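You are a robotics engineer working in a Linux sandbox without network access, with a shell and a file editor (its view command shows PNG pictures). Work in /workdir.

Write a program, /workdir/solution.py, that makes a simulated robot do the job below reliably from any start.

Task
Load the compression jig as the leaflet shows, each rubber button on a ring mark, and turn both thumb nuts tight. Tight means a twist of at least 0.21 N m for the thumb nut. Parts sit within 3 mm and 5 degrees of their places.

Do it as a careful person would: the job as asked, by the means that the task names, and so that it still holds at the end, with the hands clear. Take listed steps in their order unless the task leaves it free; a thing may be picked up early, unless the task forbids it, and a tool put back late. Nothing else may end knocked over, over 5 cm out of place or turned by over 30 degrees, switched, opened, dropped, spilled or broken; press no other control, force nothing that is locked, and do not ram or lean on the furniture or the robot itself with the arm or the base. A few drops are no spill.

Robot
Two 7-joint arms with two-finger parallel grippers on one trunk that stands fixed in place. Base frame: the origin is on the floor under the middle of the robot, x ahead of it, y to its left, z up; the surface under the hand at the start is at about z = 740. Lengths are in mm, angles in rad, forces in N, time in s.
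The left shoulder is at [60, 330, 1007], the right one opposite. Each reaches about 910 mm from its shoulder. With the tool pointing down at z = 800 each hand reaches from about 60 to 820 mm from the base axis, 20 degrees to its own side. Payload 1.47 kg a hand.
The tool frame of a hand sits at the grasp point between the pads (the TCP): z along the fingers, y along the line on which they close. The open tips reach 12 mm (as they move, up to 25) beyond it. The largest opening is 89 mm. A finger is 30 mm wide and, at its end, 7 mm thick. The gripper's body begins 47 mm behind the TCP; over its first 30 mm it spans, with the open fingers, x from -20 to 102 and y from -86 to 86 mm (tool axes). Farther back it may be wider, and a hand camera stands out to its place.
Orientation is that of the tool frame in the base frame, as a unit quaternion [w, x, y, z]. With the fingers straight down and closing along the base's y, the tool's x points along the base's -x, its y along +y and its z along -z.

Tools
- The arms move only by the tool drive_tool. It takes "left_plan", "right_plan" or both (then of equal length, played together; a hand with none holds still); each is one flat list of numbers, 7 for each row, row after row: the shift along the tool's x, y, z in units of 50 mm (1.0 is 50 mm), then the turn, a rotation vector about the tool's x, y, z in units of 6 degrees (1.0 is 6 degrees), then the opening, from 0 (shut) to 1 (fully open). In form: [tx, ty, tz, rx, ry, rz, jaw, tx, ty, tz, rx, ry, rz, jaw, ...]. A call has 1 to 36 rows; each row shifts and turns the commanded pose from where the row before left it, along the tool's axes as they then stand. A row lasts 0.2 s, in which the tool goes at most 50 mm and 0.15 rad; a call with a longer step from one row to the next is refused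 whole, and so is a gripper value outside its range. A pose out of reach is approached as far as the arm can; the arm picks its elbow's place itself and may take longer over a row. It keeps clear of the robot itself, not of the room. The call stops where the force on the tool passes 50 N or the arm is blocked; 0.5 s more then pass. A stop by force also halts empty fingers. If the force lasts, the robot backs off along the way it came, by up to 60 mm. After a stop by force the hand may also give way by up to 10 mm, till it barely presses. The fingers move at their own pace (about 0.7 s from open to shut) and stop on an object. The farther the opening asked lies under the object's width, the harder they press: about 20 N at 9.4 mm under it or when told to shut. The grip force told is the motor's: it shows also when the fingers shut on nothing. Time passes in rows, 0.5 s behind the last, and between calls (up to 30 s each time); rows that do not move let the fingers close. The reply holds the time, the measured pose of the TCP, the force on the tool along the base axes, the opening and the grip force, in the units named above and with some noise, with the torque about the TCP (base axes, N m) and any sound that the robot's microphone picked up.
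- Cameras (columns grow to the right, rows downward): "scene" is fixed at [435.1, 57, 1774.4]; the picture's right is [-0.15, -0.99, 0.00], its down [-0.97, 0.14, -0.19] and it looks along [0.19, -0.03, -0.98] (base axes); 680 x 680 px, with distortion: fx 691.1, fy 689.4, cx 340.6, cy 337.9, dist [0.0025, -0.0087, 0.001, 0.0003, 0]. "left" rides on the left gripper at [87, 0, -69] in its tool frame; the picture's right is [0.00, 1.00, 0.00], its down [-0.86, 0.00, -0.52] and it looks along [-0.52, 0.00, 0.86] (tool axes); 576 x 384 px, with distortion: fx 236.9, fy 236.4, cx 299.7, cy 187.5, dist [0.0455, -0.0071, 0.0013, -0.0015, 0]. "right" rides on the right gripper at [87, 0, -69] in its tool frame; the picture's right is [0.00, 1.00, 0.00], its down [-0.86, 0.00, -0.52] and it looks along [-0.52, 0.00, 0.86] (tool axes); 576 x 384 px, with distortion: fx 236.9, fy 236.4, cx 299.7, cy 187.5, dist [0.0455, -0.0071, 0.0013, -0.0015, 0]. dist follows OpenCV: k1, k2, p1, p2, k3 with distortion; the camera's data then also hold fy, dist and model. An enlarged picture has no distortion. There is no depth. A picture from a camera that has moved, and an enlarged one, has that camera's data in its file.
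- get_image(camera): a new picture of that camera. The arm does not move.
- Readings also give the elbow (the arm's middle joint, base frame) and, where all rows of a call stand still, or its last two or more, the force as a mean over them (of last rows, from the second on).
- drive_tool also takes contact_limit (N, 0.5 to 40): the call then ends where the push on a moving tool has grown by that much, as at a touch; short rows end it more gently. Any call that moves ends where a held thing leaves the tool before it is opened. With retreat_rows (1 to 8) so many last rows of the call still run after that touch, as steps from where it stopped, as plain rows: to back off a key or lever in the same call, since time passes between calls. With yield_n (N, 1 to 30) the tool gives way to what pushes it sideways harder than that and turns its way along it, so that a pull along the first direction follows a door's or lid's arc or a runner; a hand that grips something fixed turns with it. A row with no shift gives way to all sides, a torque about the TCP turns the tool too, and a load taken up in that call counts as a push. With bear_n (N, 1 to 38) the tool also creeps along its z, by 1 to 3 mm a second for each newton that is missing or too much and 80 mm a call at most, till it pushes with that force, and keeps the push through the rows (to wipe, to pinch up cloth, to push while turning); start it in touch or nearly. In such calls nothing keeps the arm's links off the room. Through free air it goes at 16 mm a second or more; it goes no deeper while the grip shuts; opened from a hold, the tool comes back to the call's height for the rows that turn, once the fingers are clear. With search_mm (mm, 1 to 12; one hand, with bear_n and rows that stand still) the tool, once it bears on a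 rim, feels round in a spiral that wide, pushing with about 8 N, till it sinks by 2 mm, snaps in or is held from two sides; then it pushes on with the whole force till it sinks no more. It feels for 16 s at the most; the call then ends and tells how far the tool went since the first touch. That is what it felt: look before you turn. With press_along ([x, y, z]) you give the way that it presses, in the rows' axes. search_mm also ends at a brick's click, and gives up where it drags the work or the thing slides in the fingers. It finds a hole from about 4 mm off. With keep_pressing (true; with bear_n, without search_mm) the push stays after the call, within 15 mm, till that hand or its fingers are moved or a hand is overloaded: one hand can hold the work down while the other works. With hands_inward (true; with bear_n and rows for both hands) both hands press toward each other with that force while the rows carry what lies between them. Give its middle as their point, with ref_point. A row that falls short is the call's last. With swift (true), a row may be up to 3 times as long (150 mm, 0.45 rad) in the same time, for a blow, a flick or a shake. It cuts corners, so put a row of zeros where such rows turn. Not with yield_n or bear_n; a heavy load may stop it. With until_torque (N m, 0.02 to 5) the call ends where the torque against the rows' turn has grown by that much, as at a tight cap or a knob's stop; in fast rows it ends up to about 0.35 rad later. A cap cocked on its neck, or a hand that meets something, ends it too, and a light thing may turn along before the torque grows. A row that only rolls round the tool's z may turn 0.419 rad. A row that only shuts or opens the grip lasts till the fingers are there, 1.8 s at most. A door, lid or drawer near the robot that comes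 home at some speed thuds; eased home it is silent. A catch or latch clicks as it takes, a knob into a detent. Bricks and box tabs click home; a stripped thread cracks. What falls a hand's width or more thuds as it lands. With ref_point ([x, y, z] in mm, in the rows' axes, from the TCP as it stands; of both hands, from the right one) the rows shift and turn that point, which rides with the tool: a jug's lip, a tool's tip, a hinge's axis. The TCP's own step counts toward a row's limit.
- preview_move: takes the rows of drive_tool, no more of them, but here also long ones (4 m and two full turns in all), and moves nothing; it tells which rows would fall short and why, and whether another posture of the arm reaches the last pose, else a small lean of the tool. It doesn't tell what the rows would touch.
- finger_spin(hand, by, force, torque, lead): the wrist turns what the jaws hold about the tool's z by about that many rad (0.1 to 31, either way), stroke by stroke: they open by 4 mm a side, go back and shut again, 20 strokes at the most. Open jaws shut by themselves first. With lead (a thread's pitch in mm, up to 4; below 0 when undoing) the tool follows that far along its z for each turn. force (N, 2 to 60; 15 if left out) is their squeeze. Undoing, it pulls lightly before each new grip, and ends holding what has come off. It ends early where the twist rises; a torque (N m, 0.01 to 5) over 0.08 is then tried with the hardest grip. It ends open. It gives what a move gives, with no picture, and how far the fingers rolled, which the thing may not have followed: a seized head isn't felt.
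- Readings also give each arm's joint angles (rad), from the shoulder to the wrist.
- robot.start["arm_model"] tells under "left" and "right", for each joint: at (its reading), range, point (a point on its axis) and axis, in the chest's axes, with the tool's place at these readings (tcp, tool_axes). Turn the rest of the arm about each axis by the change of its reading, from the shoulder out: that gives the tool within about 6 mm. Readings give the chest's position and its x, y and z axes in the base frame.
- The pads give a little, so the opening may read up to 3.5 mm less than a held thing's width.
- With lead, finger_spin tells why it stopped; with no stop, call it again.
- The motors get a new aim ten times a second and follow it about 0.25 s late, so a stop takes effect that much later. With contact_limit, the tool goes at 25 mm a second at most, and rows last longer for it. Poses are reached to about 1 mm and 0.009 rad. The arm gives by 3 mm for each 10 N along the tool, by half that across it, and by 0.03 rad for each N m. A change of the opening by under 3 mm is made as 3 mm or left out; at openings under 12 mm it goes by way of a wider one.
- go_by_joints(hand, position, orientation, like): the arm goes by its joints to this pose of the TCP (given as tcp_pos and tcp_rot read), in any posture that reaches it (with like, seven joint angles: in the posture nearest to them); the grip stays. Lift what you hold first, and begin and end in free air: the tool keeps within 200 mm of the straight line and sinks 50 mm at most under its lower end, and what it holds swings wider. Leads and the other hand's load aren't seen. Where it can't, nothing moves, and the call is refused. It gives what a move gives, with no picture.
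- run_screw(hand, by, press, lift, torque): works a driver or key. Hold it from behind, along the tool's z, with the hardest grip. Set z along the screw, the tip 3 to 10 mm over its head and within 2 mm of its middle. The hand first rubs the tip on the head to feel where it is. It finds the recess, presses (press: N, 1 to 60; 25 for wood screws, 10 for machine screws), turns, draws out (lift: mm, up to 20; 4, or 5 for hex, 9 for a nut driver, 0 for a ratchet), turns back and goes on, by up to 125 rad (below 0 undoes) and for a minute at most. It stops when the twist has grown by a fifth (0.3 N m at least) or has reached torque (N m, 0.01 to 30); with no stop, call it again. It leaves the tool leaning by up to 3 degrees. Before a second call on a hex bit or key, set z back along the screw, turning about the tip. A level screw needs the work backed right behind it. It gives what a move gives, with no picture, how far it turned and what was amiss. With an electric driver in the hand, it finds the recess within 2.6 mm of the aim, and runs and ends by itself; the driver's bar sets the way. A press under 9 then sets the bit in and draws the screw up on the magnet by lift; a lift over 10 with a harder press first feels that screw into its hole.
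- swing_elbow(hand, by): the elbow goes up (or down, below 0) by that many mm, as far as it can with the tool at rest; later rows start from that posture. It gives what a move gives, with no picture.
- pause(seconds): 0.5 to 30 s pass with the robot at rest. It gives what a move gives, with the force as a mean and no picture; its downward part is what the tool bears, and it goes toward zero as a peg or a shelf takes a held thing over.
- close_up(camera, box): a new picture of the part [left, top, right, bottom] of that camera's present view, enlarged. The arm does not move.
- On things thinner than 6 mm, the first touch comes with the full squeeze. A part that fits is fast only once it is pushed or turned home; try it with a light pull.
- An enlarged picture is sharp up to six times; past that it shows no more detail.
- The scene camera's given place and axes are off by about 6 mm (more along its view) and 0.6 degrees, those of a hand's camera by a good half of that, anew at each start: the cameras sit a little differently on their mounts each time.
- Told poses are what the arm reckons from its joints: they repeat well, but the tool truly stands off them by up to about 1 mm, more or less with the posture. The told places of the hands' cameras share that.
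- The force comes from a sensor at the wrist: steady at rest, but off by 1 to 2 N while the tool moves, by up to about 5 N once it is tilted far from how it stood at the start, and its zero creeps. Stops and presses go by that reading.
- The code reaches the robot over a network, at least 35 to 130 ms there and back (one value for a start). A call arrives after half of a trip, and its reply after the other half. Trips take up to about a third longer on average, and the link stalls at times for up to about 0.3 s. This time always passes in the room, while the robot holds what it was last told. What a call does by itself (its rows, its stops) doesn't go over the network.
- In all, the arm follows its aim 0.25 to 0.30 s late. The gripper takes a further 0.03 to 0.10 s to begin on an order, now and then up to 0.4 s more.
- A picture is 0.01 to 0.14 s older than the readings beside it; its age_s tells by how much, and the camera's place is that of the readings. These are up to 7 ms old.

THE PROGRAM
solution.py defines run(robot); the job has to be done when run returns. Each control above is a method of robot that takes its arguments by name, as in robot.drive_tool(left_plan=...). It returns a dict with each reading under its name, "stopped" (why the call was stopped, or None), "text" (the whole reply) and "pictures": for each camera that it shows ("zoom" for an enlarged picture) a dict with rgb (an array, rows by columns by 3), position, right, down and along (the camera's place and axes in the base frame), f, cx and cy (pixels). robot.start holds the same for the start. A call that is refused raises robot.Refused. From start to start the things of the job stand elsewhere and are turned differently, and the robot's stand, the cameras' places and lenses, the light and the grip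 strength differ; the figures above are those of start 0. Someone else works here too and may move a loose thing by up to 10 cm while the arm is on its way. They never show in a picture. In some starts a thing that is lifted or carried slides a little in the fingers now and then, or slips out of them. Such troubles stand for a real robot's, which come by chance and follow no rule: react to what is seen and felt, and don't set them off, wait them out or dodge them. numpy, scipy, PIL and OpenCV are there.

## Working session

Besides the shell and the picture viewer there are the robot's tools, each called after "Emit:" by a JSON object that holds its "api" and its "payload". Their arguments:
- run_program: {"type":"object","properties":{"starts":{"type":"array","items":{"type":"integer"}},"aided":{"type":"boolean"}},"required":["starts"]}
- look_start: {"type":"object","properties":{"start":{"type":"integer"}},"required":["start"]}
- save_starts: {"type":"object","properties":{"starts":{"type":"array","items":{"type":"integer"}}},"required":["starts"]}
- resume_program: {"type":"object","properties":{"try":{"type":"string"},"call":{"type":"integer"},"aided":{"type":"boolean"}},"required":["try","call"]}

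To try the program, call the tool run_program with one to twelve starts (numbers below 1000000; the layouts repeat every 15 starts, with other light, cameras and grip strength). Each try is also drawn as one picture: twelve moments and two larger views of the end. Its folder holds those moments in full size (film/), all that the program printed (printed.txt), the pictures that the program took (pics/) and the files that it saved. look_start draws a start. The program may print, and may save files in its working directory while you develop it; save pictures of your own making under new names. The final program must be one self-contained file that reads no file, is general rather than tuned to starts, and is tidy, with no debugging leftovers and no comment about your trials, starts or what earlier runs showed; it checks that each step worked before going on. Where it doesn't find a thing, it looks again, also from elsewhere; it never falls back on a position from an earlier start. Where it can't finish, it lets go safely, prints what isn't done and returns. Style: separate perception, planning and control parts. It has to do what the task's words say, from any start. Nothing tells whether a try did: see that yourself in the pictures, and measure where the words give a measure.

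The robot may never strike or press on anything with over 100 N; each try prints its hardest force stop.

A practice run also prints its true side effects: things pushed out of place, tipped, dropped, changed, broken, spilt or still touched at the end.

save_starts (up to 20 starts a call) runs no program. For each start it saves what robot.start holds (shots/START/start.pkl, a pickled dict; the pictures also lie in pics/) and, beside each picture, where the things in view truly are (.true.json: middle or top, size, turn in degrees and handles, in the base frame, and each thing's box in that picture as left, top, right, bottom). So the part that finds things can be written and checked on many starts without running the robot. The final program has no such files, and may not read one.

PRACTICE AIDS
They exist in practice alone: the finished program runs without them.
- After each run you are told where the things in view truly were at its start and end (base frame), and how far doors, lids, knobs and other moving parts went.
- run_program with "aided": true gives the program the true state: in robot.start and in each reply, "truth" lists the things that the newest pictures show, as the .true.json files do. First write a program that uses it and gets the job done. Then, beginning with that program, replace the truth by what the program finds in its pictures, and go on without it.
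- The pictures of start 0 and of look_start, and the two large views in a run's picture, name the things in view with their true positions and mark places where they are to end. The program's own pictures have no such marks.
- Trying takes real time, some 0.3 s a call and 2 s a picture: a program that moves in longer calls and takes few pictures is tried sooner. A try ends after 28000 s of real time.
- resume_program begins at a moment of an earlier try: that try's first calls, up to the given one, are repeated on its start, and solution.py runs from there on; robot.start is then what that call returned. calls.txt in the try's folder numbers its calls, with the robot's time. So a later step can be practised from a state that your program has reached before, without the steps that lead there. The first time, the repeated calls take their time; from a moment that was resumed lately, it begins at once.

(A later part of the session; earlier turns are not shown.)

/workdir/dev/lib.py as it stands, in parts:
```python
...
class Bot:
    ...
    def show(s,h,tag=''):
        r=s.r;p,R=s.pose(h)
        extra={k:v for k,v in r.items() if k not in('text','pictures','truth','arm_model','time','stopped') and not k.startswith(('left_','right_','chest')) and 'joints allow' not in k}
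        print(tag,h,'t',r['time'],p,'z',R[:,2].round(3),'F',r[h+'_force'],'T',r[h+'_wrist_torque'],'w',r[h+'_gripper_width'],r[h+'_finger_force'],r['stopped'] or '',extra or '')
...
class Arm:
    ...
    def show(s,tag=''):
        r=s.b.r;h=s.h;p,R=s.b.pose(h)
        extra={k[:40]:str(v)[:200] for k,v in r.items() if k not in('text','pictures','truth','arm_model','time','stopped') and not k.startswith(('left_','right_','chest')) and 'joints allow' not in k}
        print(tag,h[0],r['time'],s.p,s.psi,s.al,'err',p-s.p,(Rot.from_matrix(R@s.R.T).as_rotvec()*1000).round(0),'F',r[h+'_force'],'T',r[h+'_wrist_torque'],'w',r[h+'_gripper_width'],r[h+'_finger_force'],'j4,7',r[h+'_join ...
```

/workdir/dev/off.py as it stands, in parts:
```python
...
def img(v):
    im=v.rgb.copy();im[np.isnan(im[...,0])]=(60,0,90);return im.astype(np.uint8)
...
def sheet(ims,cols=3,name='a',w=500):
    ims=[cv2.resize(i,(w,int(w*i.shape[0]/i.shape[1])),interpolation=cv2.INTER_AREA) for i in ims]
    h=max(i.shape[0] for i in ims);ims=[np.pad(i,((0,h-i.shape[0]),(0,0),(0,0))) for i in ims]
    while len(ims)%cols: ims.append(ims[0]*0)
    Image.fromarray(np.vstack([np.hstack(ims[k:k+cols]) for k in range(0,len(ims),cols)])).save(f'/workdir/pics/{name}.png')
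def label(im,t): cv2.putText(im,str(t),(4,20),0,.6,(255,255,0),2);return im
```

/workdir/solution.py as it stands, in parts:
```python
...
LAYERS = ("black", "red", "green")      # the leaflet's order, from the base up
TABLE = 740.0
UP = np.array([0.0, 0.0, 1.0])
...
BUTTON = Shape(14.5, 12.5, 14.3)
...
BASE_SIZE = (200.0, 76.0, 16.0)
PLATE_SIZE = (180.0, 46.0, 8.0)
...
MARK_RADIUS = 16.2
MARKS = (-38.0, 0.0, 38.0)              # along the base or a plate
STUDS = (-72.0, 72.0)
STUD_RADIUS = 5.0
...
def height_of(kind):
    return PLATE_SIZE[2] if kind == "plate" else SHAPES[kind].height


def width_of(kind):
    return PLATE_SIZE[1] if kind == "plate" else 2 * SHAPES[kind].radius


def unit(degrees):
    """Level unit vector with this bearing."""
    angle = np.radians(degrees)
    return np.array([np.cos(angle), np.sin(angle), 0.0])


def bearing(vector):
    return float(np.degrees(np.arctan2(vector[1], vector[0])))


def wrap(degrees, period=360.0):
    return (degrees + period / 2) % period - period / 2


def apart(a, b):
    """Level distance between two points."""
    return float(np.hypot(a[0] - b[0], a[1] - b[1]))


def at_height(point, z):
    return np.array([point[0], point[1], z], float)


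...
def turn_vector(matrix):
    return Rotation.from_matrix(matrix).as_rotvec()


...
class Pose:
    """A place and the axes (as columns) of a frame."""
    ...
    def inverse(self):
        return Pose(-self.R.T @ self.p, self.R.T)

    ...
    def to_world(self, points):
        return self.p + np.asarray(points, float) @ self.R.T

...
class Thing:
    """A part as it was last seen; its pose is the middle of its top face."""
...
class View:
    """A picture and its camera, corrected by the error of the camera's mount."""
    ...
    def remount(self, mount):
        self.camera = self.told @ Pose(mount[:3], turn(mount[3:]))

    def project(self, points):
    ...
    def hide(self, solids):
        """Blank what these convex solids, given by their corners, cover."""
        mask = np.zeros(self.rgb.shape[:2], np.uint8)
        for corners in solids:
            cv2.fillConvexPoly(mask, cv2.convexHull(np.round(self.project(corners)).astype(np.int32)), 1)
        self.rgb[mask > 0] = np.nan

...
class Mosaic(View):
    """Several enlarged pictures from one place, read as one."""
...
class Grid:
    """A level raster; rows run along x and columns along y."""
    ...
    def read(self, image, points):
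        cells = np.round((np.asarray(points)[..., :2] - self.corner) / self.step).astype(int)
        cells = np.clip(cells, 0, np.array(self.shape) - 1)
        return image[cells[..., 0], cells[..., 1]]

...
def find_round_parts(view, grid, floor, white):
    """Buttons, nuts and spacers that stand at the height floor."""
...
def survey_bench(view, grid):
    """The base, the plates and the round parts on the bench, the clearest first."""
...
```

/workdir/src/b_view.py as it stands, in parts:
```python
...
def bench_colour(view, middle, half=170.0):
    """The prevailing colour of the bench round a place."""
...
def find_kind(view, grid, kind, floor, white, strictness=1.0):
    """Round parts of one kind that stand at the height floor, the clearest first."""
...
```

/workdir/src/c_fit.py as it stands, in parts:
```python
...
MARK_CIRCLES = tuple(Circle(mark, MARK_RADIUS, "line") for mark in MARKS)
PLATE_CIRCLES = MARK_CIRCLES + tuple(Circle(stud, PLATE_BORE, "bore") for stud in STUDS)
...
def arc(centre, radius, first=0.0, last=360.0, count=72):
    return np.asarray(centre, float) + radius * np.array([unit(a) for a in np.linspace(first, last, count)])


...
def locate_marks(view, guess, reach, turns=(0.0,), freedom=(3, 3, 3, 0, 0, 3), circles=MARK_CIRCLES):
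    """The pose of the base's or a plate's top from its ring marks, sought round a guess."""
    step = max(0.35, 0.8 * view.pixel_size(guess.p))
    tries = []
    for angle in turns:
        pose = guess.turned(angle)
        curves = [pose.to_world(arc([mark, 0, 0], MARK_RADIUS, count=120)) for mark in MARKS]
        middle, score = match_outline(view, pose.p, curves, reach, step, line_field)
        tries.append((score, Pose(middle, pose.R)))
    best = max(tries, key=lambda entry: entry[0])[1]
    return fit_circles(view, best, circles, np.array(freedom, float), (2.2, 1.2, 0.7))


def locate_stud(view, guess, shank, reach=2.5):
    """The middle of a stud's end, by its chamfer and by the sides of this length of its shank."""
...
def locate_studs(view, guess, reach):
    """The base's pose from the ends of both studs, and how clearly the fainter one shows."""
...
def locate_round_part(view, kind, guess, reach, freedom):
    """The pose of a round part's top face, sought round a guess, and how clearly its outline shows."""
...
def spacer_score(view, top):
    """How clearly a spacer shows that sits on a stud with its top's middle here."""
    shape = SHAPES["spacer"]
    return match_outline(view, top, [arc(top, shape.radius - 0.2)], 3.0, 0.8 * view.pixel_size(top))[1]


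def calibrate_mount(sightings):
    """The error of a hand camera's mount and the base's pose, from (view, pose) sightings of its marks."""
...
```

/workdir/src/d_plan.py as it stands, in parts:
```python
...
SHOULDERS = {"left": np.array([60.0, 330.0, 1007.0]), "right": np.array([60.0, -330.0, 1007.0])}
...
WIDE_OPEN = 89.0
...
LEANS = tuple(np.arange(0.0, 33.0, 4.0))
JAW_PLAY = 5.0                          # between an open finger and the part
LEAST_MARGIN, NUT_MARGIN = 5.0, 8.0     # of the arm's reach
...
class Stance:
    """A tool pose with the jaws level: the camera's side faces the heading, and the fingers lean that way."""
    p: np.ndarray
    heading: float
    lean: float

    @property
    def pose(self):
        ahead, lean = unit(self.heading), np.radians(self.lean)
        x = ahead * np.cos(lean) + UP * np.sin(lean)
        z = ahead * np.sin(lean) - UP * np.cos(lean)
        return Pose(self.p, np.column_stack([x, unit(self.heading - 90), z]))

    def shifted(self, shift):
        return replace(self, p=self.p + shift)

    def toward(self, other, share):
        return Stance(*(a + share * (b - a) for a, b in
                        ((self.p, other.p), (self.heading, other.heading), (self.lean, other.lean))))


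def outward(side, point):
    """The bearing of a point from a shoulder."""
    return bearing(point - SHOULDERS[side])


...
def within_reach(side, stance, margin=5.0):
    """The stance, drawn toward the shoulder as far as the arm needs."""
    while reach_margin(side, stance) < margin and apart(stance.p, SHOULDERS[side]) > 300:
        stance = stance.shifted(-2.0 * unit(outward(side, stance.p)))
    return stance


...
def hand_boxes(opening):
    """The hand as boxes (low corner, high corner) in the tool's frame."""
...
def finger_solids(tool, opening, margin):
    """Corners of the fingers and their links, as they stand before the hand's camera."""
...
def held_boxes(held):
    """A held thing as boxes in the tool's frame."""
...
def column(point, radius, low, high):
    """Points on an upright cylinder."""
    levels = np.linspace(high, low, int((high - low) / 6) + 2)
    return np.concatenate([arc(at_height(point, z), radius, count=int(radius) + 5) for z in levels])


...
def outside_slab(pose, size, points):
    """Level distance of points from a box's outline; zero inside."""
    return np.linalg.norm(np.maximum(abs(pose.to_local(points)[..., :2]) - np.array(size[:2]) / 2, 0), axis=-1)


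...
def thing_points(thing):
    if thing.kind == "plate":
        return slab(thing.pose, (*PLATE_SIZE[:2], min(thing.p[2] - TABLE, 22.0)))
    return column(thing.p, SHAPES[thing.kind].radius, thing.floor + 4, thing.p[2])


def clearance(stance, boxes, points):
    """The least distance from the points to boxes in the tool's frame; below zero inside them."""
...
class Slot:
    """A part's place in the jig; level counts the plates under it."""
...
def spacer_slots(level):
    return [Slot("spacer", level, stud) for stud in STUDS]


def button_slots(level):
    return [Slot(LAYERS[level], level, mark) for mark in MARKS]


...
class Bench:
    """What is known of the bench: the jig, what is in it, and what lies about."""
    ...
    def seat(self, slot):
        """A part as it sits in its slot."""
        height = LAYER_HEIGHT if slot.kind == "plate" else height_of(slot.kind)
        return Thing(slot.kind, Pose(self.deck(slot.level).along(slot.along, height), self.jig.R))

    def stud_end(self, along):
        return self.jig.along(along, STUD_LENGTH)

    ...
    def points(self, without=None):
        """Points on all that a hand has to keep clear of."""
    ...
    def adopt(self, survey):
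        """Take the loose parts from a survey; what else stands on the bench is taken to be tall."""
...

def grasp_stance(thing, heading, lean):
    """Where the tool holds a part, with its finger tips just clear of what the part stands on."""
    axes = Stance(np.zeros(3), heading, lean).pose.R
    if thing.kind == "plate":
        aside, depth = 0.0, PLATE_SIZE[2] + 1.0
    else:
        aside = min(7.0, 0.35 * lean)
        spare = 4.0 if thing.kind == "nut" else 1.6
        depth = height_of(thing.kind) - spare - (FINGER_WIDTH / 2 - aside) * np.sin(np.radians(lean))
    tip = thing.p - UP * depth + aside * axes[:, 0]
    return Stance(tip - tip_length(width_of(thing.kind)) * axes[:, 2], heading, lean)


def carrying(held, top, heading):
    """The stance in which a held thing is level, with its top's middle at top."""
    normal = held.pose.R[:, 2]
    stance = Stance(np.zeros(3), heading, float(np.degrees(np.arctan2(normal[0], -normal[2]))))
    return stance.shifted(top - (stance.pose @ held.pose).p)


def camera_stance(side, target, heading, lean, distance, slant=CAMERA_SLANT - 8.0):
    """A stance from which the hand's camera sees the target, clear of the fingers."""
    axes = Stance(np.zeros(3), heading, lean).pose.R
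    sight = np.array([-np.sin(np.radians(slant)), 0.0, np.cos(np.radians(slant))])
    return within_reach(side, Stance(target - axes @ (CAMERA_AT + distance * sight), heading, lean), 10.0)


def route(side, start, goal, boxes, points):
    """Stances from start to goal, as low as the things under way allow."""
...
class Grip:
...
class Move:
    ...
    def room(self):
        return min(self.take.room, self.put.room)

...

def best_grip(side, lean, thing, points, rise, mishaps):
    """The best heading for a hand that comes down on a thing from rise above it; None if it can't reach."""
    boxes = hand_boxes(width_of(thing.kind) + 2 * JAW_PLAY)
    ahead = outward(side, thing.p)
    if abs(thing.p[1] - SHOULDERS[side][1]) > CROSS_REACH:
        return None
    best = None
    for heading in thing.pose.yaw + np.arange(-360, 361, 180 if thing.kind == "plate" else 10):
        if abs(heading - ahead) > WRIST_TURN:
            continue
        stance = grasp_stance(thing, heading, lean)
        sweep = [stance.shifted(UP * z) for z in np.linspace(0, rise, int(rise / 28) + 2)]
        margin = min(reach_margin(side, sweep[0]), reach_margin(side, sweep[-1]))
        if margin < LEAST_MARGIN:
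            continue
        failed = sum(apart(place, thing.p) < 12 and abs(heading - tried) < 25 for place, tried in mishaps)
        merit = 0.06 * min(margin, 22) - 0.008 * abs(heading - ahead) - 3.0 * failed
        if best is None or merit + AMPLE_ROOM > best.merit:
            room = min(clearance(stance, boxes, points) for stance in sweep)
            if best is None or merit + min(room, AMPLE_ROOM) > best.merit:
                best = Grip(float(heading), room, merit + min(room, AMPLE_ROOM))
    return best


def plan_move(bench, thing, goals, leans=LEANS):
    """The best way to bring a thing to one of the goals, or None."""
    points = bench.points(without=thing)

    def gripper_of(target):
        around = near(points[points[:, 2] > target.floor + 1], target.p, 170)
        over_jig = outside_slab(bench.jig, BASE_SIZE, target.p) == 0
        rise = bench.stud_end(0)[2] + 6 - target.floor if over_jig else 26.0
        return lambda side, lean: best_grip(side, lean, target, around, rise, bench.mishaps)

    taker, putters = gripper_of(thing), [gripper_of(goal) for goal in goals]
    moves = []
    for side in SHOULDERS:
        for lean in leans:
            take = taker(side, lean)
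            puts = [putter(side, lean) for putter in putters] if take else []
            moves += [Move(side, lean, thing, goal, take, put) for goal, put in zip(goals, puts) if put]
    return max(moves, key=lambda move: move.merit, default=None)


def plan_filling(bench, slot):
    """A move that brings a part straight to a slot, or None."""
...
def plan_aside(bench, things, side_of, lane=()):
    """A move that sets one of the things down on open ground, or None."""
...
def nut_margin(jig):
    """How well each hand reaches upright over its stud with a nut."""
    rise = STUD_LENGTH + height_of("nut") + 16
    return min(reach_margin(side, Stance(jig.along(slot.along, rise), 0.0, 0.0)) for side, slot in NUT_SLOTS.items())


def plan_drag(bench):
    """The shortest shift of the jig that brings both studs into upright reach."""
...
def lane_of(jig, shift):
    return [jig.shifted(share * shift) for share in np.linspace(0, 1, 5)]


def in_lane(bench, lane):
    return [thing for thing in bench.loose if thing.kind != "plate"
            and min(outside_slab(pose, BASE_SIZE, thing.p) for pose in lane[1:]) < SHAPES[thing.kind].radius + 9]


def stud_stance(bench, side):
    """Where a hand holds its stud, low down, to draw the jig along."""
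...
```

```bash
cd /workdir; python - <<'E'
p='src/d_plan.py';s=open(p).read()
s=s.replace('''def grasp_stance(thing, heading, lean):
    """Where the tool holds a part, with its finger tips just clear of what the part stands on."""''','''def grasp_stance(thing, heading, lean, draw=0.0):
    """Where the tool holds a part, with its finger tips just clear of what the part stands on.

    With draw, the tool stands so much nearer to the robot, and the closing jaws draw the part there.
    """''')
s=s.replace('''    tip = thing.p - UP * depth + aside * axes[:, 0]
''','''    tip = thing.p - UP * depth + aside * axes[:, 0] - draw * np.sign(axes[0, 1]) * axes[:, 1]
''')
s=s.replace('''    heading: float
    room: float ''','''    heading: float
    draw: float
    room: float ''')
s=s.replace('''    boxes = hand_boxes(width_of(thing.kind) + 2 * JAW_PLAY)
''','''    boxes = hand_boxes(open_for(thing.kind, draw))
''')
s=s.replace("def best_grip(side, lean, thing, points, rise, mishaps):",'''def open_for(kind, draw=0.0):
    return min(width_of(kind) + 2 * (JAW_PLAY + draw), WIDE_OPEN)


def best_grip(side, lean, draw, thing, points, rise, mishaps):''')
s=s.replace("stance = grasp_stance(thing, heading, lean)","stance = grasp_stance(thing, heading, lean, draw)")
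s=s.replace("Grip(float(heading), room,","Grip(float(heading), draw, room,")
s=s.replace("0.008 * abs(heading - ahead) - 3.0 * failed","0.008 * abs(heading - ahead) - 3.0 * failed - 0.08 * draw")
s=s.replace("lambda side, lean: best_grip(side, lean, target,","lambda side, lean, draw=0.0: best_grip(side, lean, draw, target,")
s=s.replace('''            take = taker(side, lean)
''','''            takes = (taker(side, lean, draw) for draw in (PLATE_DRAWS if thing.kind == "plate" else (0.0,)))
            take = next(filter(None, takes), None)
''')
s=s.replace('''JAW_PLAY = ''','''PLATE_DRAWS = (0.0, 6.0, 12.0, 18.0)
JAW_PLAY = ''',1)
open(p,'w').write(s)
E
cat > src/e_ctrl.py <<'E'
# ---------------------------------------------------------------------------
# Control
# ---------------------------------------------------------------------------

SIDE_GIVE = 0.15                        # mm that the arm gives sideways for each newton


class Setback(Exception):
    """A step did not work out; the job looks again and retries."""


class Link:
    """The robot, with its newest readings."""

    def __init__(self, robot):
        self.robot = robot
        self.readings = robot.start
        self.lenses = robot.start["pictures"]

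    def call(self, name, **arguments):
        try:
            reply = getattr(self.robot, name)(**arguments)
        except self.robot.Refused as refusal:
            raise Setback(f"{name} was refused: {refusal}") from refusal
        if "left_tcp_pos" in reply:
            self.readings = reply
        return reply

    def drive(self, plans, **options):
        """Play rows for one hand or both; tells whether they ran to their end."""
        length = max(map(len, plans.values()))
        for first in range(0, length, 36):
            chunks = {}
            for side, rows in plans.items():
                padded = rows + [[0.0] * 6 + rows[-1][6:]] * (length - len(rows))
                chunks[side + "_plan"] = [float(value) for row in padded[first:first + 36] for value in row]
            if self.call("drive_tool", **chunks, **options)["stopped"]:
                return False
        return True

    def picture(self, camera):
        return self.call("get_image", camera=camera)["pictures"][camera]

    def close_up(self, camera, whole, points):
        """An enlarged picture of the points, given a view of the camera's whole picture."""
        pixels = whole.project(points)
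        size = np.array(whole.rgb.shape[1::-1], float)
        half = size * np.clip((np.ptp(pixels, axis=0) / size).max(), 1 / 6, 1.0) / 2
        middle = np.clip((pixels.min(0) + pixels.max(0)) / 2, half, size - half)
        box = np.clip([*(middle - half), *(middle + half)], 0, [*size, *size])
        return self.call("close_up", camera=camera, box=[float(value) for value in box])["pictures"]["zoom"]


class Hand:
    """One arm with its gripper and its camera."""

    def __init__(self, link, side):
        self.link, self.side = link, side
        self.opening = WIDE_OPEN
        self.held = None                # the thing in the jaws, in the tool's frame
        self.mount = np.zeros(6)
        self.calibrated = False
        self.lens = self.pose.inverse() @ View(link.lenses[side]).told

    def reading(self, name):
        return self.link.readings[f"{self.side}_{name}"]

    @property
    def pose(self):
        w, x, y, z = self.reading("tcp_rot")
        return Pose(np.array(self.reading("tcp_pos"), float), Rotation.from_quat([x, y, z, w]).as_matrix())

    @property
    def stance(self):
        """The present stance, its heading counted the way the wrist is wound."""
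        pose = self.pose
        wound = np.degrees(self.reading("joint angles")[6]) * (1 if self.side == "left" else -1)
        rough = outward(self.side, pose.p) + wound
        heading = rough + wrap(bearing(pose.R[:, 1]) + 90 - rough)
        return Stance(pose.p, heading, float(np.degrees(np.arcsin(pose.R[2, 0]))))

    @property
    def width(self):
        return self.reading("gripper_width")

    @property
    def force(self):
        return np.array(self.reading("force"), float)

    @property
    def load(self):
        """The held thing in the room."""
        return Thing(self.held.kind, self.pose @ self.held.pose)

    @property
    def boxes(self):
        if self.held:
            return np.concatenate([hand_boxes(self.width), held_boxes(self.held)])
        return np.concatenate([hand_boxes(self.width), hand_boxes(self.opening)])

    def grips(self, width):
        return self.opening == 0 and -4.0 < self.width - width < 2.5

    def check_hold(self):
        if self.held and not self.grips(width_of(self.held.kind)):
            raise Setback(f"the {self.held.kind} part has left the {self.side} hand")

    def still_rows(self, count):
        return [[0.0] * 6 + [self.opening / WIDE_OPEN]] * count

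    def rows(self, stances, step):
        """Rows that lead from the present pose through the stances, at most step mm each."""
        way = [self.stance] + list(stances)
        lengths = [max(np.linalg.norm(b.p - a.p) / step, np.hypot(b.heading - a.heading, b.lean - a.lean) / 7.5, 1e-6)
                   for a, b in zip(way, way[1:])]
        marks = np.concatenate([[0], np.cumsum(lengths)])
        rows, last = [], self.pose
        for mark in np.linspace(0, marks[-1], int(np.ceil(marks[-1])) + 1)[1:]:
            leg = min(np.searchsorted(marks, mark) - 1, len(lengths) - 1)
            pose = way[leg].toward(way[leg + 1], (mark - marks[leg]) / lengths[leg]).pose
            change = last.inverse() @ pose
            rows.append([*(change.p / 50), *(np.degrees(turn_vector(change.R)) / 6), self.opening / WIDE_OPEN])
            last = pose
        return rows

    def shift_rows(self, shift, step):
        count = int(np.ceil(np.linalg.norm(shift) / step)) or 1
        return [[*(self.pose.R.T @ shift / count / 50), 0, 0, 0, self.opening / WIDE_OPEN]] * count

    def follow(self, stances, step=36.0):
        """Go through the stances in free air, and come to rest."""
        finished = self.link.drive({self.side: self.rows(stances, step) + self.still_rows(2)})
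        self.check_hold()
        if not finished or np.linalg.norm(self.pose.p - stances[-1].p) > 8:
            raise Setback(f"the {self.side} hand did not get to its place")

    def rise(self, height, step=16.0):
        self.follow([within_reach(self.side, self.stance.shifted(UP * height), 2.0)], step)

    def feel_to(self, place, step, limit):
        """Go to a place until something pushes back; tells how far above it the tool ends."""
        self.link.drive({self.side: self.shift_rows(place - self.pose.p, step)}, contact_limit=limit)
        self.check_hold()
        return self.pose.p[2] - place[2]

    def slide_down(self, z, free_force):
        """Lower a part along the studs to the tool's height z, easing off what presses it sideways."""
        for _ in range(5):
            push = at_height(self.force - free_force, 0.0)
            ease = SIDE_GIVE * push if np.linalg.norm(push) > 2.0 else 0.0
            before = self.pose.p[2] - z
            left = self.feel_to(at_height(self.pose.p + ease, z), 4.0 if before > 12 else 2.0, 5.0)
            if left < 1.5 or before - left < 1.0:
                break
        return left

    def set_opening(self, opening):
        self.opening = opening
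        self.link.drive({self.side: self.still_rows(1)})

    def let_go(self):
        kind, self.held = self.held.kind, None
        self.set_opening(open_for(kind))

    def look(self, points=None):
        """A view from the hand's camera with the fingers blanked; enlarged round the points, if given."""
        if points is None:
            view = View(self.link.picture(self.side), self.mount)
        else:
            whole = View(self.link.lenses[self.side])
            whole.told = self.pose @ self.lens
            whole.remount(self.mount)
            view = View(self.link.close_up(self.side, whole, points), self.mount)
        view.hide(finger_solids(self.pose, self.width, 1.2 if self.calibrated else 5.0))
        return view


E
cat > src/f_job.py <<'E'
# ---------------------------------------------------------------------------
# The job
# ---------------------------------------------------------------------------

WORK_AREA = Grid((700.0, -45.0), (235.0, 430.0))
PARKED = {"left": Stance(np.array([330.0, 430.0, 930.0]), -60.0, 0.0),
          "right": Stance(np.array([330.0, -430.0, 930.0]), 60.0, 0.0)}
HOVER = 58.0                            # above a grip, for the last look at a part
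TRIES = 8


class Unfinished(Exception):
    """The job can't go on."""


class Job:
    def __init__(self, robot):
        self.link = Link(robot)
        self.hands = {side: Hand(self.link, side) for side in SHOULDERS}
        self.bench = Bench()
        self.scene_mount = np.zeros(6)
        self.home = None                # where the jig stood before it was drawn near

    # Getting about

    def travel(self, hand, goal):
        for other in self.hands.values():
            if other is not hand and goal is not PARKED[hand.side]:
                self.park(other)
        way = route(hand.side, hand.stance, goal, hand.boxes, self.bench.points())
        hand.follow(way, 26.0 if hand.held else 36.0)

    def park(self, hand):
        if np.linalg.norm(hand.pose.p - PARKED[hand.side].p) > 15:
            self.travel(hand, PARKED[hand.side])

    def park_both(self):
        for hand in self.hands.values():
            self.park(hand)

    # Looking

    def scene_view(self):
        self.park_both()
        whole = View(self.link.lenses["scene"], self.scene_mount)
        length, width = WORK_AREA.half
        halves = [at_height(WORK_AREA.middle, TABLE) + [(x, y, 0) for x in (-length, length) for y in (-near_end, far_end)]
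                  for near_end, far_end in ((width, 15), (15, width))]
        return Mosaic([self.link.close_up("scene", whole, corners) for corners in halves], self.scene_mount)

    def survey(self):
        self.bench.adopt(survey_bench(self.scene_view(), WORK_AREA))

    def find_jig(self):
        """Find the empty base, and use its ring marks to square all three cameras with the arms."""
        view = self.scene_view()
        survey = survey_bench(view, WORK_AREA)
        bases = [thing for thing in survey.things if thing.kind == "base"]
        if not bases:
            raise Setback("the jig is not in sight")
        self.bench.jig = seen = bases[0].pose
        self.bench.adopt(survey)
        for hand in self.hands.values():
            if not hand.calibrated:
                self.calibrate(hand)
        self.scene_mount[:3] += view.told.R.T @ at_height(self.bench.jig.p - seen.p, 0.0)
        self.bench.foreign = np.zeros((0, 3))
        self.survey()

    def calibrate(self, hand):
        sightings = []
        inward = 1 if hand.side == "right" else -1
        for swing, lean in ((-60, 10), (20, 25), (85, 5)):
            jig = self.bench.jig
            self.travel(hand, camera_stance(hand.side, jig.p, outward(hand.side, jig.p) + inward * swing, lean, 215))
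            view = hand.look()
            pose, share = locate_marks(view, jig, 24, (-3, 0, 3), (5, 5, 8, 0, 0, 3))
            if share < 0.7:
                raise Setback("the jig's ring marks do not show")
            sightings.append((view, pose))
        mount, jig, miss = calibrate_mount(sightings)
        if miss > 0.3:
            raise Setback("the views of the jig do not agree")
        hand.mount, hand.calibrated = mount, True
        self.bench.jig = Pose(at_height(jig.p, TABLE + BASE_SIZE[2]), jig.R)

    def inspect(self, hand):
        """Look down on the jig: where it stands, and what lies on its top layer."""
        bench = self.bench
        hand.opening = WIDE_OPEN
        self.travel(hand, camera_stance(hand.side, bench.jig.p, bench.jig.yaw - 90, 20, 220))
        view = hand.look()
        bench.jig, score = locate_studs(view, bench.jig, 9)
        if score < 0.3:
            raise Setback("the jig's studs do not show")
        level = bench.level
        if level == len(LAYERS):
            return
        if bench.filled >= set(button_slots(level)) and locate_marks(view, bench.deck(level + 1), 3)[1] > 0.8:
            bench.filled.add(Slot("plate", level))
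            return
        bench.filled -= set(spacer_slots(level) + button_slots(level))
        bench.filled |= {slot for slot in spacer_slots(level) if spacer_score(view, bench.seat(slot).p) > 0.3}
        deck = bench.deck(level)
        size = PLATE_SIZE if level else BASE_SIZE
        bench.loose = [thing for thing in bench.loose if outside_slab(deck, size, thing.p) > 0]
        for thing in find_round_parts(view, Grid(deck.p, 105, 0.7), deck.p[2], bench_colour(view, deck.p), 0.9):
            if outside_slab(deck, size, thing.p) > 0 or min(apart(thing.p, deck.along(stud)) for stud in STUDS) < 12:
                continue
            thing.pose = locate_round_part(view, thing.kind, thing.pose, 2, (2, 2, 0, 0, 0, 0))[0]
            slot = min(button_slots(level), key=lambda slot: apart(bench.seat(slot).p, thing.p))
            if slot.kind == thing.kind and apart(bench.seat(slot).p, thing.p) < 2.0:
                bench.filled.add(slot)
            else:
                bench.loose.append(thing)

    def sight_loose(self, hand, thing):
        """Where a loose part is exactly, and which other parts show round it."""
        view = hand.look()
        if thing.kind == "plate":
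            pose, share = locate_marks(view, thing.pose, 16, (-4, 0, 4), (3, 3, 0.5, 0, 0, 3), PLATE_CIRCLES)
            if share < 0.45:
                raise Setback("the plate is no longer where it was")
            return Thing("plate", pose), []
        white = bench_colour(view, thing.p)
        found = find_kind(view, Grid(thing.p, 42, 0.6), thing.kind, thing.floor, white, 0.75)
        found = [other for other in found if apart(other.p, thing.p) < 15]
        if not found:
            raise Setback(f"the {thing.kind} part is no longer where it was")
        pose, _ = locate_round_part(view, thing.kind, found[0].pose, 3, (2, 2, 0, 0, 0, 0))
        others = find_round_parts(view, Grid(thing.p, 75), thing.floor, white)
        return Thing(thing.kind, pose), [other for other in others if apart(other.p, pose.p) > 20]

    def sight_load(self, hand, view):
        """Measure how the held part lies in the jaws."""
        load = hand.load
        if load.kind == "plate":
            pose, score = locate_marks(view, load.pose, 10, (0,), (3, 3, 3, 0.5, 3, 1), PLATE_CIRCLES)
        else:
            pose, score = locate_round_part(view, load.kind, load.pose, 5, (3, 3, 1.5, 0, 0, 0))
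        if score < 0.2:
            raise Setback(f"the {load.kind} part does not lie square in the hand")
        hand.held = Thing(load.kind, hand.pose.inverse() @ pose)

    def sight_stud(self, view, along):
        """Correct the jig's place by the end of one stud."""
        expected = self.bench.stud_end(along)
        end, score = locate_stud(view, expected, 15, 6)
        if score < 0.35:
            raise Setback("the stud does not show")
        self.bench.jig = self.bench.jig.shifted(end - expected)

    # Handling parts

    def take(self, move):
        hand, bench, grip = self.hands[move.side], self.bench, move.take
        kind = move.thing.kind
        hand.opening = open_for(kind, grip.draw)
        stance = grasp_stance(move.thing, grip.heading, move.lean, grip.draw)
        self.travel(hand, within_reach(hand.side, stance.shifted(UP * HOVER), 8.0))
        thing, others = self.sight_loose(hand, move.thing)
        bench.mishaps.append((thing.p, grip.heading))
        heading = grip.heading + (wrap(thing.pose.yaw - grip.heading, 180) if kind == "plate" else 0.0)
        stance = grasp_stance(thing, heading, move.lean, grip.draw)
        if any(clearance(stance, hand.boxes, thing_points(other)) < 0.5 for other in others):
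            raise Setback(f"something lies too close to the {kind} part")
        hand.follow([within_reach(hand.side, stance.shifted(UP * rise), 3.0) for rise in (45, height_of(kind) + 5)], 16)
        if hand.feel_to(stance.p, 2.5, 4.0) > 2.5:
            raise Setback(f"a finger met something beside the {kind} part")
        hand.set_opening(0.0)
        if not hand.grips(width_of(kind)):
            raise Setback(f"the jaws did not close on the {kind} part")
        bench.mishaps.pop()
        bench.loose.remove(move.thing)
        held = hand.pose.inverse() @ Pose.level(thing.p, heading)
        hand.held = Thing(kind, Pose(held.p * [1, 0, 1], held.R))
        self.origin = Thing(kind, Pose.level(hand.load.p, heading))
        hand.rise(24.0)
        return hand

    def set_down(self, hand, goal, heading):
        """Stand the held part on a flat place and let go."""
        stance = carrying(hand.held, goal.p, heading)
        self.travel(hand, stance.shifted(UP * 14))
        self.land(hand, stance)
        self.bench.loose.append(goal)
        hand.rise(26.0)

    def land(self, hand, stance):
        if hand.feel_to(stance.p, 2.0, 3.0) > 4.5:
            raise Setback(f"the {hand.held.kind} part met something on its way down")
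        hand.let_go()

    def set_aside(self, move):
        self.set_down(self.take(move), move.goal, move.put.heading)

    def present(self, hand, top, heading, back):
        """Hold the part above the studs and short of its place, so that the camera sees both."""
        top = at_height(top, self.bench.stud_end(0)[2] + height_of(hand.held.kind) + 12)
        self.travel(hand, within_reach(hand.side, carrying(hand.held, top - back * unit(heading), heading)))

    def withdraw(self, hand):
        """Rise straight up until the finger tips are above the studs."""
        hand.rise(max(self.bench.stud_end(0)[2] + 34 - hand.pose.p[2], 16.0))

    def seat_button(self, hand, slot, heading):
        bench = self.bench
        self.present(hand, bench.seat(slot).p, heading, 14 + hand.stance.lean)
        deck = bench.deck(slot.level)
        free = [other.along for other in button_slots(slot.level) if other not in bench.filled]
        marks = np.concatenate([column(deck.along(mark), MARK_RADIUS + 8, deck.p[2], deck.p[2]) for mark in free])
        view = hand.look(np.concatenate([marks, column(hand.load.p, 22, hand.load.floor, hand.load.p[2])]))
        self.sight_load(hand, view)
        circles = tuple(circle for circle in MARK_CIRCLES if circle.along in free)
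        seen, share = locate_marks(view, deck, 7, (0,), (3, 3, 0, 0, 0, 1), circles)
        if share < 0.35:
            raise Setback("the ring mark does not show")
        stance = carrying(hand.held, seen.along(slot.along, BUTTON.height), heading)
        above = within_reach(hand.side, replace(stance, p=at_height(stance.p, hand.pose.p[2])), 3.0)
        hand.follow([above, stance.shifted(UP * 15)], 14)
        self.land(hand, stance)

    def thread_on(self, hand, slot, heading):
        """Bring a spacer or a plate over the studs and lower it to its seat."""
        bench, kind = self.bench, slot.kind
        for _ in range(3):
            self.aim_at_stud(hand, slot, heading)
            free_force = hand.force
            stance = carrying(hand.held, bench.seat(slot).p, self.aimed_heading(slot, heading))
            entered = at_height(stance.p, stance.p[2] + bench.stud_end(0)[2] - 5 - bench.seat(slot).floor)
            if hand.feel_to(entered, 1.5, 5.0) < 2.0 or hand.slide_down(entered[2], free_force) < 2.0:
                break
            hand.rise(12.0)
        else:
            raise Setback(f"the {kind} does not go onto the stud")
        if hand.slide_down(stance.p[2], free_force) > 4.0:
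            self.withdraw(hand)
            raise Setback(f"the {kind} does not go down to its seat")
        hand.let_go()

    def aimed_heading(self, slot, heading):
        return heading + (wrap(self.bench.jig.yaw - heading, 180) if slot.kind == "plate" else 0.0)

    def aim_at_stud(self, hand, slot, heading):
        """Measure the held part against a stud's end, and stand with it right above its place."""
        bench = self.bench
        heading = self.aimed_heading(slot, heading)
        if slot.kind == "plate":
            along = max(STUDS, key=lambda stud: bench.stud_end(stud) @ unit(heading))
            self.present(hand, bench.seat(slot).p, heading, 36)
            view = hand.look()
        else:
            along = slot.along
            self.present(hand, bench.seat(slot).p, heading, 17 + 0.4 * hand.stance.lean)
            end, load = bench.stud_end(along), hand.load
            view = hand.look(np.concatenate([column(load.p, 20, load.floor, load.p[2]),
                                             column(end, 13, end[2] - 18, end[2])]))
        self.sight_load(hand, view)
        self.sight_stud(view, along)
        if slot.kind == "plate":
            heading += wrap(heading - hand.load.pose.yaw - (heading - hand.stance.heading), 180)
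        top = at_height(bench.seat(slot).p, bench.stud_end(0)[2] + height_of(slot.kind) + 5)
        stance = carrying(hand.held, top, heading)
        hand.follow([stance.shifted(UP * 3), stance], 6.0)

    def fill(self, slot):
        """Bring a part to a slot, by way of a nearer place if no one grip serves at both ends."""
        bench = self.bench
        for _ in range(3):
            parts = [thing for thing in bench.loose if thing.kind == slot.kind]
            if not parts:
                raise Setback(f"no {slot.kind} part is in sight")
            move = plan_filling(bench, slot)
            if move:
                break
            side = "left" if slot.kind not in LAYERS and slot.along > 0 else "right"
            move = slot.kind != "plate" and plan_aside(bench, parts, lambda thing: side)
            if not move:
                raise Setback(f"no {slot.kind} part can be gripped")
            self.set_aside(move)
        else:
            raise Setback(f"no {slot.kind} part can be brought to the jig")
        hand = self.take(move)
        place = {"spacer": self.thread_on, "plate": self.thread_on, "nut": self.start_nut}.get(slot.kind, self.seat_button)
        place(hand, slot, move.put.heading)
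        bench.filled.add(slot)
        self.withdraw(hand)

    def start_nut(self, hand, slot, heading):
        raise Unfinished("nuts")

    # The steps

    def load_first_spacers(self):
        for slot in spacer_slots(0):
            if slot not in self.bench.filled:
                self.fill(slot)

    def draw_near(self):
        """Clear a lane and draw the jig by its studs until the hands can stand upright over them."""
        bench = self.bench
        self.home = self.home or bench.jig
        for _ in range(12):
            if nut_margin(bench.jig) > NUT_MARGIN - 2:
                return
            self.survey()
            shift = plan_drag(bench)
            lane = lane_of(bench.jig, shift)
            if not in_lane(bench, lane):
                self.drag(shift)
                self.inspect(self.hands["left"])
            while in_lane(bench, lane):
                move = plan_aside(bench, in_lane(bench, lane),
                                  lambda thing: "left" if thing.kind == "nut" or thing.p[1] > 0 else "right", lane)
                if not move:
                    raise Setback("the way of the jig can't be cleared")
                self.set_aside(move)
        raise Setback("the jig does not come within reach")

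    def drag(self, shift):
        hands = self.hands.values()
        for hand in hands:
            stance = stud_stance(self.bench, hand.side)
            hand.opening = 28.0
            above = stance.shifted(UP * 50)
            hand.follow(route(hand.side, hand.stance, above, hand.boxes, self.bench.points()))
            if hand.feel_to(stance.p, 5.0, 5.0) > 4:
                raise Setback("a finger met something beside a stud")
        self.set_openings(0.0)
        if not all(hand.grips(2 * STUD_RADIUS) for hand in hands):
            raise Setback("the jaws did not close on the studs")
        starts = {hand.side: hand.pose.p for hand in hands}
        for share in (0.3, 0.7, 1.0):
            self.link.drive({hand.side: hand.shift_rows(starts[hand.side] + share * shift - hand.pose.p, 3.0)
                             for hand in hands}, contact_limit=20)
        self.bench.jig = self.bench.jig.shifted(at_height(np.mean([hand.pose.p - starts[hand.side] for hand in hands], 0), 0))
        self.set_openings(28.0)
        for hand in hands:
            self.withdraw(hand)

    def set_openings(self, opening):
        for hand in self.hands.values():
            hand.opening = opening
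        self.link.drive({side: hand.still_rows(1) for side, hand in self.hands.items()})

    def load_layer(self, level):
        bench = self.bench
        slots = spacer_slots(level) + button_slots(level)
        for _ in range(4):
            if bench.level > level:
                return
            for slot in slots:
                if slot not in bench.filled:
                    self.fill(slot)
            self.inspect(self.hands["left"])
            if bench.filled >= set(slots):
                self.fill(Slot("plate", level))
        raise Setback(f"the {LAYERS[level]} layer does not come right")

    # Keeping on

    def recover(self):
        """Free the hands and look at everything afresh."""
        for hand in self.hands.values():
            if hand.held and hand.grips(width_of(hand.held.kind)):
                self.set_down(hand, self.origin, self.origin.pose.yaw)
            elif hand.opening == 0:
                hand.held = None
                hand.set_opening(min(max(hand.width + 2 * JAW_PLAY, 20.0), WIDE_OPEN))
        if self.bench.jig is not None and all(hand.calibrated for hand in self.hands.values()):
            self.park_both()
            self.inspect(self.hands["right"])
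            self.survey()

    def attempt(self, step, *arguments):
        for count in range(TRIES):
            try:
                if count:
                    self.recover()
                return step(*arguments)
            except Setback as setback:
                print("Setback:", setback)
                trouble = setback
        raise Unfinished(trouble)

    def work(self):
        self.attempt(self.find_jig)
        self.attempt(self.load_first_spacers)
        self.attempt(self.draw_near)
        for level in range(len(LAYERS)):
            self.attempt(self.load_layer, level)
        self.park_both()


def run(robot):
    job = Job(robot)
    try:
        job.work()
    except Unfinished as reason:
        print("Not done:", reason)
E
cat > dev/dbg.py <<'E'


# ---- practice-only logging ----
import pickle as _pk, time as _time
np.set_printoptions(precision=2,suppress=True,linewidth=200)
_LOG=[];_N=[0];_F=open('log.txt','w');_T=[0]
def _p(*a): print(*a,file=_F,flush=True)
_print=print
def _both(*a): _print('#%d'%_N[0],*a);_p('!!',*a)
_call0=Link.call
def _call(self,name,**a):
    r=_call0(self,name,**a);_N[0]+=1
    if 'left_tcp_pos' in r and name not in('get_image','close_up'):
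        sides=[k[:-5] for k in a if k.endswith('_plan')] or ([a['hand']] if 'hand' in a else ['left','right'])
        extra={k[:50]:str(v)[:230] for k,v in r.items() if k not in('text','pictures','truth','arm_model','time') and v is not None and not k.startswith(('left_','right_','chest')) and 'joints allow' not in k}
        for h in sides:
            n=len(a.get(h+'_plan',[]))//7
            _p('  #%d %s %s t%.0f n%d'%(_N[0],name[:5],h[0],r['time'],n),np.array(r[h+'_tcp_pos']),'F',r[h+'_force'],'T',r[h+'_wrist_torque'],'w',r[h+'_gripper_width'],r[h+'_finger_force'],'j4,7',r[h+'_joint angles'][3],r[h+'_joint angles'][6],{k:v for k,v in a.items() if not k.endswith('_plan')} or '',extra or '')
    return r
Link.call=_call
_look0=Hand.look
def _look(self,*a,**k):
    v=_look0(self,*a,**k)
    _LOG.append(dict(n=_N[0],side=self.side,rgb=np.nan_to_num(v.rgb).astype(np.uint8),hid=np.packbits(np.isnan(v.rgb[...,0])),told=(v.told.p,v.told.R),focal=v.focal,centre=v.centre,dist=v.dist,mount=self.mount,tool=(self.pose.p,self.pose.R),width=self.width,args=[]))
    _p('  #%d look %s f%.0f'%(_N[0],self.side[0],v.focal[0]))
    return v
Hand.look=_look
def _plain(x):
    if isinstance(x,Pose): return ('Pose',x.p,x.R)
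    if isinstance(x,Grid): return ('Grid',np.array(x.middle),x.half,x.step)
    if isinstance(x,tuple) and x and isinstance(x[0],Circle): return ('Circles',[(c.along,c.radius,c.look) for c in x])
    return x
_depth=[0]
def _spy(name,show):
    f=globals()[name]
    def g(*a,**k):
        _depth[0]+=1
        try: r=f(*a,**k)
        finally: _depth[0]-=1
        if not _depth[0]:
            _p('    =',name,*show(a,r))
            if _LOG and isinstance(a[0],View) and not isinstance(a[0],Mosaic): _LOG[-1]['args'].append((name,[_plain(x) for x in a[1:]]))
        return r
    globals()[name]=g
def _d(g,p): return (g.inverse()@p).p,np.degrees(turn_vector(g.R.T@p.R))
def _ts(ts): return ' '.join('%s(%.0f,%.0f)%.2f'%(t.kind[:3],*t.p[:2],t.score) for t in ts)
def _m(m): return [None] if not m else ['%s %s(%d,%d)>(%d,%d) l%d h%d/%d d%d r%.1f/%.1f'%(m.side[0],m.thing.kind,*m.thing.p[:2],*m.goal.p[:2],m.lean,m.take.heading,m.put.heading,m.take.draw,m.take.room,m.put.room)]
_spy('locate_marks',lambda a,r:(r[0].p,*_d(a[1],r[0]),'q%.2f'%r[1]))
_spy('locate_round_part',lambda a,r:(a[1],r[0].p,*_d(a[2],r[0]),'q%.2f'%r[1]))
_spy('locate_studs',lambda a,r:(r[0].p,'%.1f'%r[0].yaw,*_d(a[1],r[0]),'q%.2f'%r[1]))
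_spy('locate_stud',lambda a,r:(r[0],r[0]-a[1],'q%.2f'%r[1]))
_spy('spacer_score',lambda a,r:('q%.2f'%r,))
_spy('find_kind',lambda a,r:(_ts(r),))
_spy('find_round_parts',lambda a,r:(_ts(r),))
_spy('survey_bench',lambda a,r:(_ts(r.things),))
_spy('calibrate_mount',lambda a,r:(r[0][:3],r[0][3:]*1000,r[1].p,r[1].yaw,r[2]))
_spy('plan_filling',lambda a,r:_m(r));_spy('plan_aside',lambda a,r:_m(r));_spy('plan_drag',lambda a,r:(r,))
_JOB=[]
_init0=Job.__init__
def _init(self,robot): _init0(self,robot);_JOB.append(self)
Job.__init__=_init
_run0=run
def run(robot):
    global print
    t=_time.time()
    def print(*a,**k):
        if k: _print(*a,**k)
        else: _both(*a)
    try: _run0(robot)
    finally:
        _pk.dump(_LOG,open('log.pkl','wb'));_print('real %.0f s, cpu %.0f s'%(_time.time()-t,_time.process_time()))
E
cat > mk.sh <<'E'
#!/bin/sh
cd /workdir; cat src/*.py dev/dbg.py "$@" > solution.py; python -m py_compile solution.py && python -m pyflakes solution.py 2>/dev/null | head
E
chmod +x mk.sh
python - <<'E'
p='/workdir/src/c_fit.py';s=open(p).read()
s=s.replace("curves = [pose.to_world(arc([mark, 0, 0], MARK_RADIUS, count=120)) for mark in MARKS]","curves = [pose.to_world(arc([circle.along, 0, 0], circle.radius, count=120))\n                  for circle in circles if circle.look == \"line\"]")
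open(p,'w').write(s)
E
./mk.sh; python dev/t3.py v 6 | grep plate
```

```text
    l plate(702,224)>(719,0) l20 h-96/-90 r14.3/18.6
    l plate(781,215)>(719,0) l16 h-96/-90 r20.0/20.0
    l plate(623,234)>(719,0) l20 h-97/-90 r20.0/20.0
```

Emit:
{"api": "run_program", "payload": {"starts": [3007], "aided": true}}

```text
start 3007: the program ran to its end; ended at 231 s after 108 calls; force stops 0; side effects: none; picture: runs/014_start3007/film.png
truly, at the start (base frame, mm): jig base middle [758.0, -15.0, 785.0], turned -90.0 degrees; rubber button middle [579.0, -139.0, 746.0], turned -91.0 degrees; rubber button middle [815.0, -284.0, 746.0], turned -100.0 degrees; rubber button middle [754.0, -340.0, 746.0], turned -73.0 degrees; spacer ring middle [539.0, 83.0, 745.0], turned -53.0 degrees; spacer ring middle [674.0, -28.0, 745.0], turned -101.0 degrees; steel plate middle [610.0, 229.0, 758.0], turned -89.0 degrees; rubber button middle [623.0, -217.0, 746.0], turned -69.0 degrees; rubber button middle [697.0, -247.0, 746.0], turned -117.0 degrees; rubber button middle [766.0, -179.0, 746.0], turned -93.0 degrees; spacer ring middle [585.0, 31.0, 745.0], turned -53.0 degrees; spacer ring middle [664.0, 51.0, 745.0], turned -90.0 degrees; steel plate middle [690.0, 231.0, 758.0], turned -89.0 degrees; rubber button middle [545.0, -292.0, 746.0], turned -64.0 degrees; rubber button middle [690.0, -171.0, 746.0], turned -97.0 degrees; rubber button middle [761.0, -283.0, 746.0], turned -65.0 degrees
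truly, at the end (base frame, mm): jig base middle [758.0, -15.0, 785.0], turned -90.0 degrees; rubber button middle [579.0, -139.0, 746.0], turned -91.0 degrees; rubber button middle [815.0, -284.0, 746.0], turned -100.0 degrees; rubber button middle [754.0, -340.0, 746.0], turned -73.0 degrees; spacer ring middle [539.0, 83.0, 745.0], turned -53.0 degrees; spacer ring middle [758.0, -87.0, 761.0], turned -111.0 degrees; steel plate middle [610.0, 229.0, 758.0], turned -89.0 degrees; rubber button middle [623.0, -217.0, 746.0], turned -69.0 degrees; rubber button middle [697.0, -247.0, 746.0], turned -117.0 degrees; rubber button middle [766.0, -179.0, 746.0], turned -93.0 degrees; spacer ring middle [585.0, 31.0, 745.0], turned -53.0 degrees; spacer ring middle [759.0, 56.0, 761.0], turned -81.0 degrees; steel plate middle [690.0, 231.0, 758.0], turned -89.0 degrees; rubber button middle [545.0, -292.0, 746.0], turned -64.0 degrees; rubber button middle [690.0, -171.0, 746.0], turned -97.0 degrees; rubber button middle [761.0, -283.0, 746.0], turned -65.0 degrees
#52 Setback: the nut part is no longer where it was
#62 Setback: the nut part is no longer where it was
#65 Setback: the jig's studs do not show
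#75 Setback: the nut part is no longer where it was
#85 Setback: the nut part is no longer where it was
#95 Setback: the nut part is no longer where it was
#98 Setback: the jig's studs do not show
#108 Setback: the nut part is no longer where it was
#108 Not done: the nut part is no longer where it was
real 185 s, cpu 27 s
```

```bash
cd /workdir; grep -v ' drive ' runs/014_start3007/log.txt | cut -c1-220 | head -50; cat > dev/show.py <<'E'
exec(open('/workdir/dev/off.py').read())
V=load(sys.argv[1]);ns=list(map(int,sys.argv[2:]))
sheet([label(img(V[n]),n) for n in ns],min(3,len(ns)),w=500)
E
python dev/show.py 014_start3007 52 65 55
```

```text
    = survey_bench nut(559,-90)0.98 nut(655,-99)0.97 red(764,-183)0.95 red(695,-251)0.95 red(620,-221)0.95 gre(541,-297)0.94 bla(752,-345)0.94 gre(687,-174)0.94 gre(759,-287)0.94 bla(576,-142)0.93 bla(813,-288)0.93 spa(6
  #6 look l f237
    = locate_marks [756.63 -17.89 753.1 ] [-0.34 -0.77 -2.9 ] [0.   0.   0.08] q1.00
  #8 look l f237
    = locate_marks [756.08 -15.26 752.66] [ 2.29 -0.23 -3.34] [0.   0.   0.01] q1.00
  #10 look l f237
    = locate_marks [758.49 -12.11 753.16] [ 5.45 -2.64 -2.84] [0. 0. 0.] q1.00
    = calibrate_mount [-0.53 -1.07 -3.81] [ 1.54 -3.58  6.4 ] [758.16 -15.79 756.13] 89.63594651091306 0.035569356709649114
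  #13 look r f237
    = locate_marks [759.29 -15.77 760.93] [ 0.03 -1.13  4.93] [0.   0.   0.36] q1.00
  #15 look r f237
    = locate_marks [760.72 -14.5  761.68] [ 1.3  -2.55  5.68] [0.   0.   0.34] q0.98
  #17 look r f237
    = locate_marks [759.92 -10.98 761.13] [ 4.82 -1.72  5.13] [0.   0.   0.18] q0.74
    = calibrate_mount [-1.72 -0.69  4.21] [-3.28 -0.74  3.95] [759.14 -13.58 756.99] 89.73114292658367 0.049043742800609635
    = survey_bench nut(562,-86)0.98 nut(658,-95)0.96 red(767,-179)0.96 red(698,-247)0.96 red(623,-217)0.95 gre(762,-283)0.94 gre(691,-170)0.94 gre(544,-293)0.94 bla(755,-341)0.93 bla(579,-138)0.93 bla(817,-284)0.93 spa(6
    = plan_filling r spacer(674,-26)>(758,-85) l28 h30/19 d0 r18.4/9.5
  #22 look r f237
    = find_kind spa(674,-26)0.85 spa(633,-42)0.45
    = locate_round_part spacer [674.19 -26.6  749.4 ] [ 0.19 -0.6   0.  ] [0. 0. 0.] q0.80
    = find_round_parts spa(674,-26)0.85 spa(633,-42)0.82
  #28 look r f758
    = locate_round_part spacer [731.98 -94.65 853.1 ] [0.68 0.36 1.41] [0. 0. 0.] q0.60
    = locate_stud [758.8  -85.58 829.5 ] [0. 0. 0.] q0.55
    = plan_filling l spacer(664,53)>(759,58) l28 h-30/-20 d0 r8.9/9.5
  #36 look l f237
    = find_kind spa(663,51)0.80
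    = locate_round_part spacer [663.65  50.59 749.4 ] [ 0.25 -0.01  0.  ] [0. 0. 0.] q0.74
    = find_round_parts spa(663,51)0.78
  #42 look l f820
    = locate_round_part spacer [733.91  68.52 850.32] [0.16 0.6  0.14] [0. 0. 0.] q0.58
    = locate_stud [758.75  56.62 829.5 ] [-0.72 -1.8   0.  ] q0.69
    = survey_bench nut(562,-86)0.97 nut(659,-95)0.97 red(698,-247)0.96 red(767,-179)0.96 red(623,-217)0.95 bla(755,-341)0.94 gre(544,-293)0.94 gre(762,-283)0.94 gre(690,-170)0.94 bla(817,-284)0.93 bla(579,-138)0.93 spa(6
    = plan_drag [-39.21  15.05   0.  ]
    = plan_aside r nut(659,-95)>(577,-27) l4 h20/30 d0 r13.3/15.5
  #52 look r f237
    = find_kind 
!! Setback: the nut part is no longer where it was
  #55 look r f237
    = locate_studs [758.71 -13.6  756.  ] 89.5 [ 1.78 -0.29  0.  ] [ 0.    0.   -0.23] q0.50
    = spacer_score q0.48
    = spacer_score q0.56
    = find_round_parts spa(760,58)0.57 spa(664,-91)0.54
    = survey_bench nut(562,-86)0.98 nut(658,-95)0.97 red(698,-247)0.96 red(767,-179)0.95 red(623,-217)0.95 gre(691,-170)0.95 bla(755,-341)0.94 gre(762,-283)0.94 gre(544,-293)0.94 bla(816,-284)0.93 bla(579,-138)0.93 spa(6
    = survey_bench nut(658,-95)0.97 nut(562,-86)0.97 red(698,-247)0.96 red(623,-217)0.95 red(767,-179)0.95 gre(691,-170)0.94 bla(579,-138)0.94 gre(544,-293)0.94 gre(762,-283)0.94 bla(755,-341)0.93 bla(816,-284)0.93 spa(6
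    = plan_drag [-39.21  15.05   0.  ]
    = plan_aside r nut(658,-95)>(577,-27) l4 h20/30 d0 r12.9/15.5
  #62 look r f237
    = find_kind 
!! Setback: the nut part is no longer where it was
```

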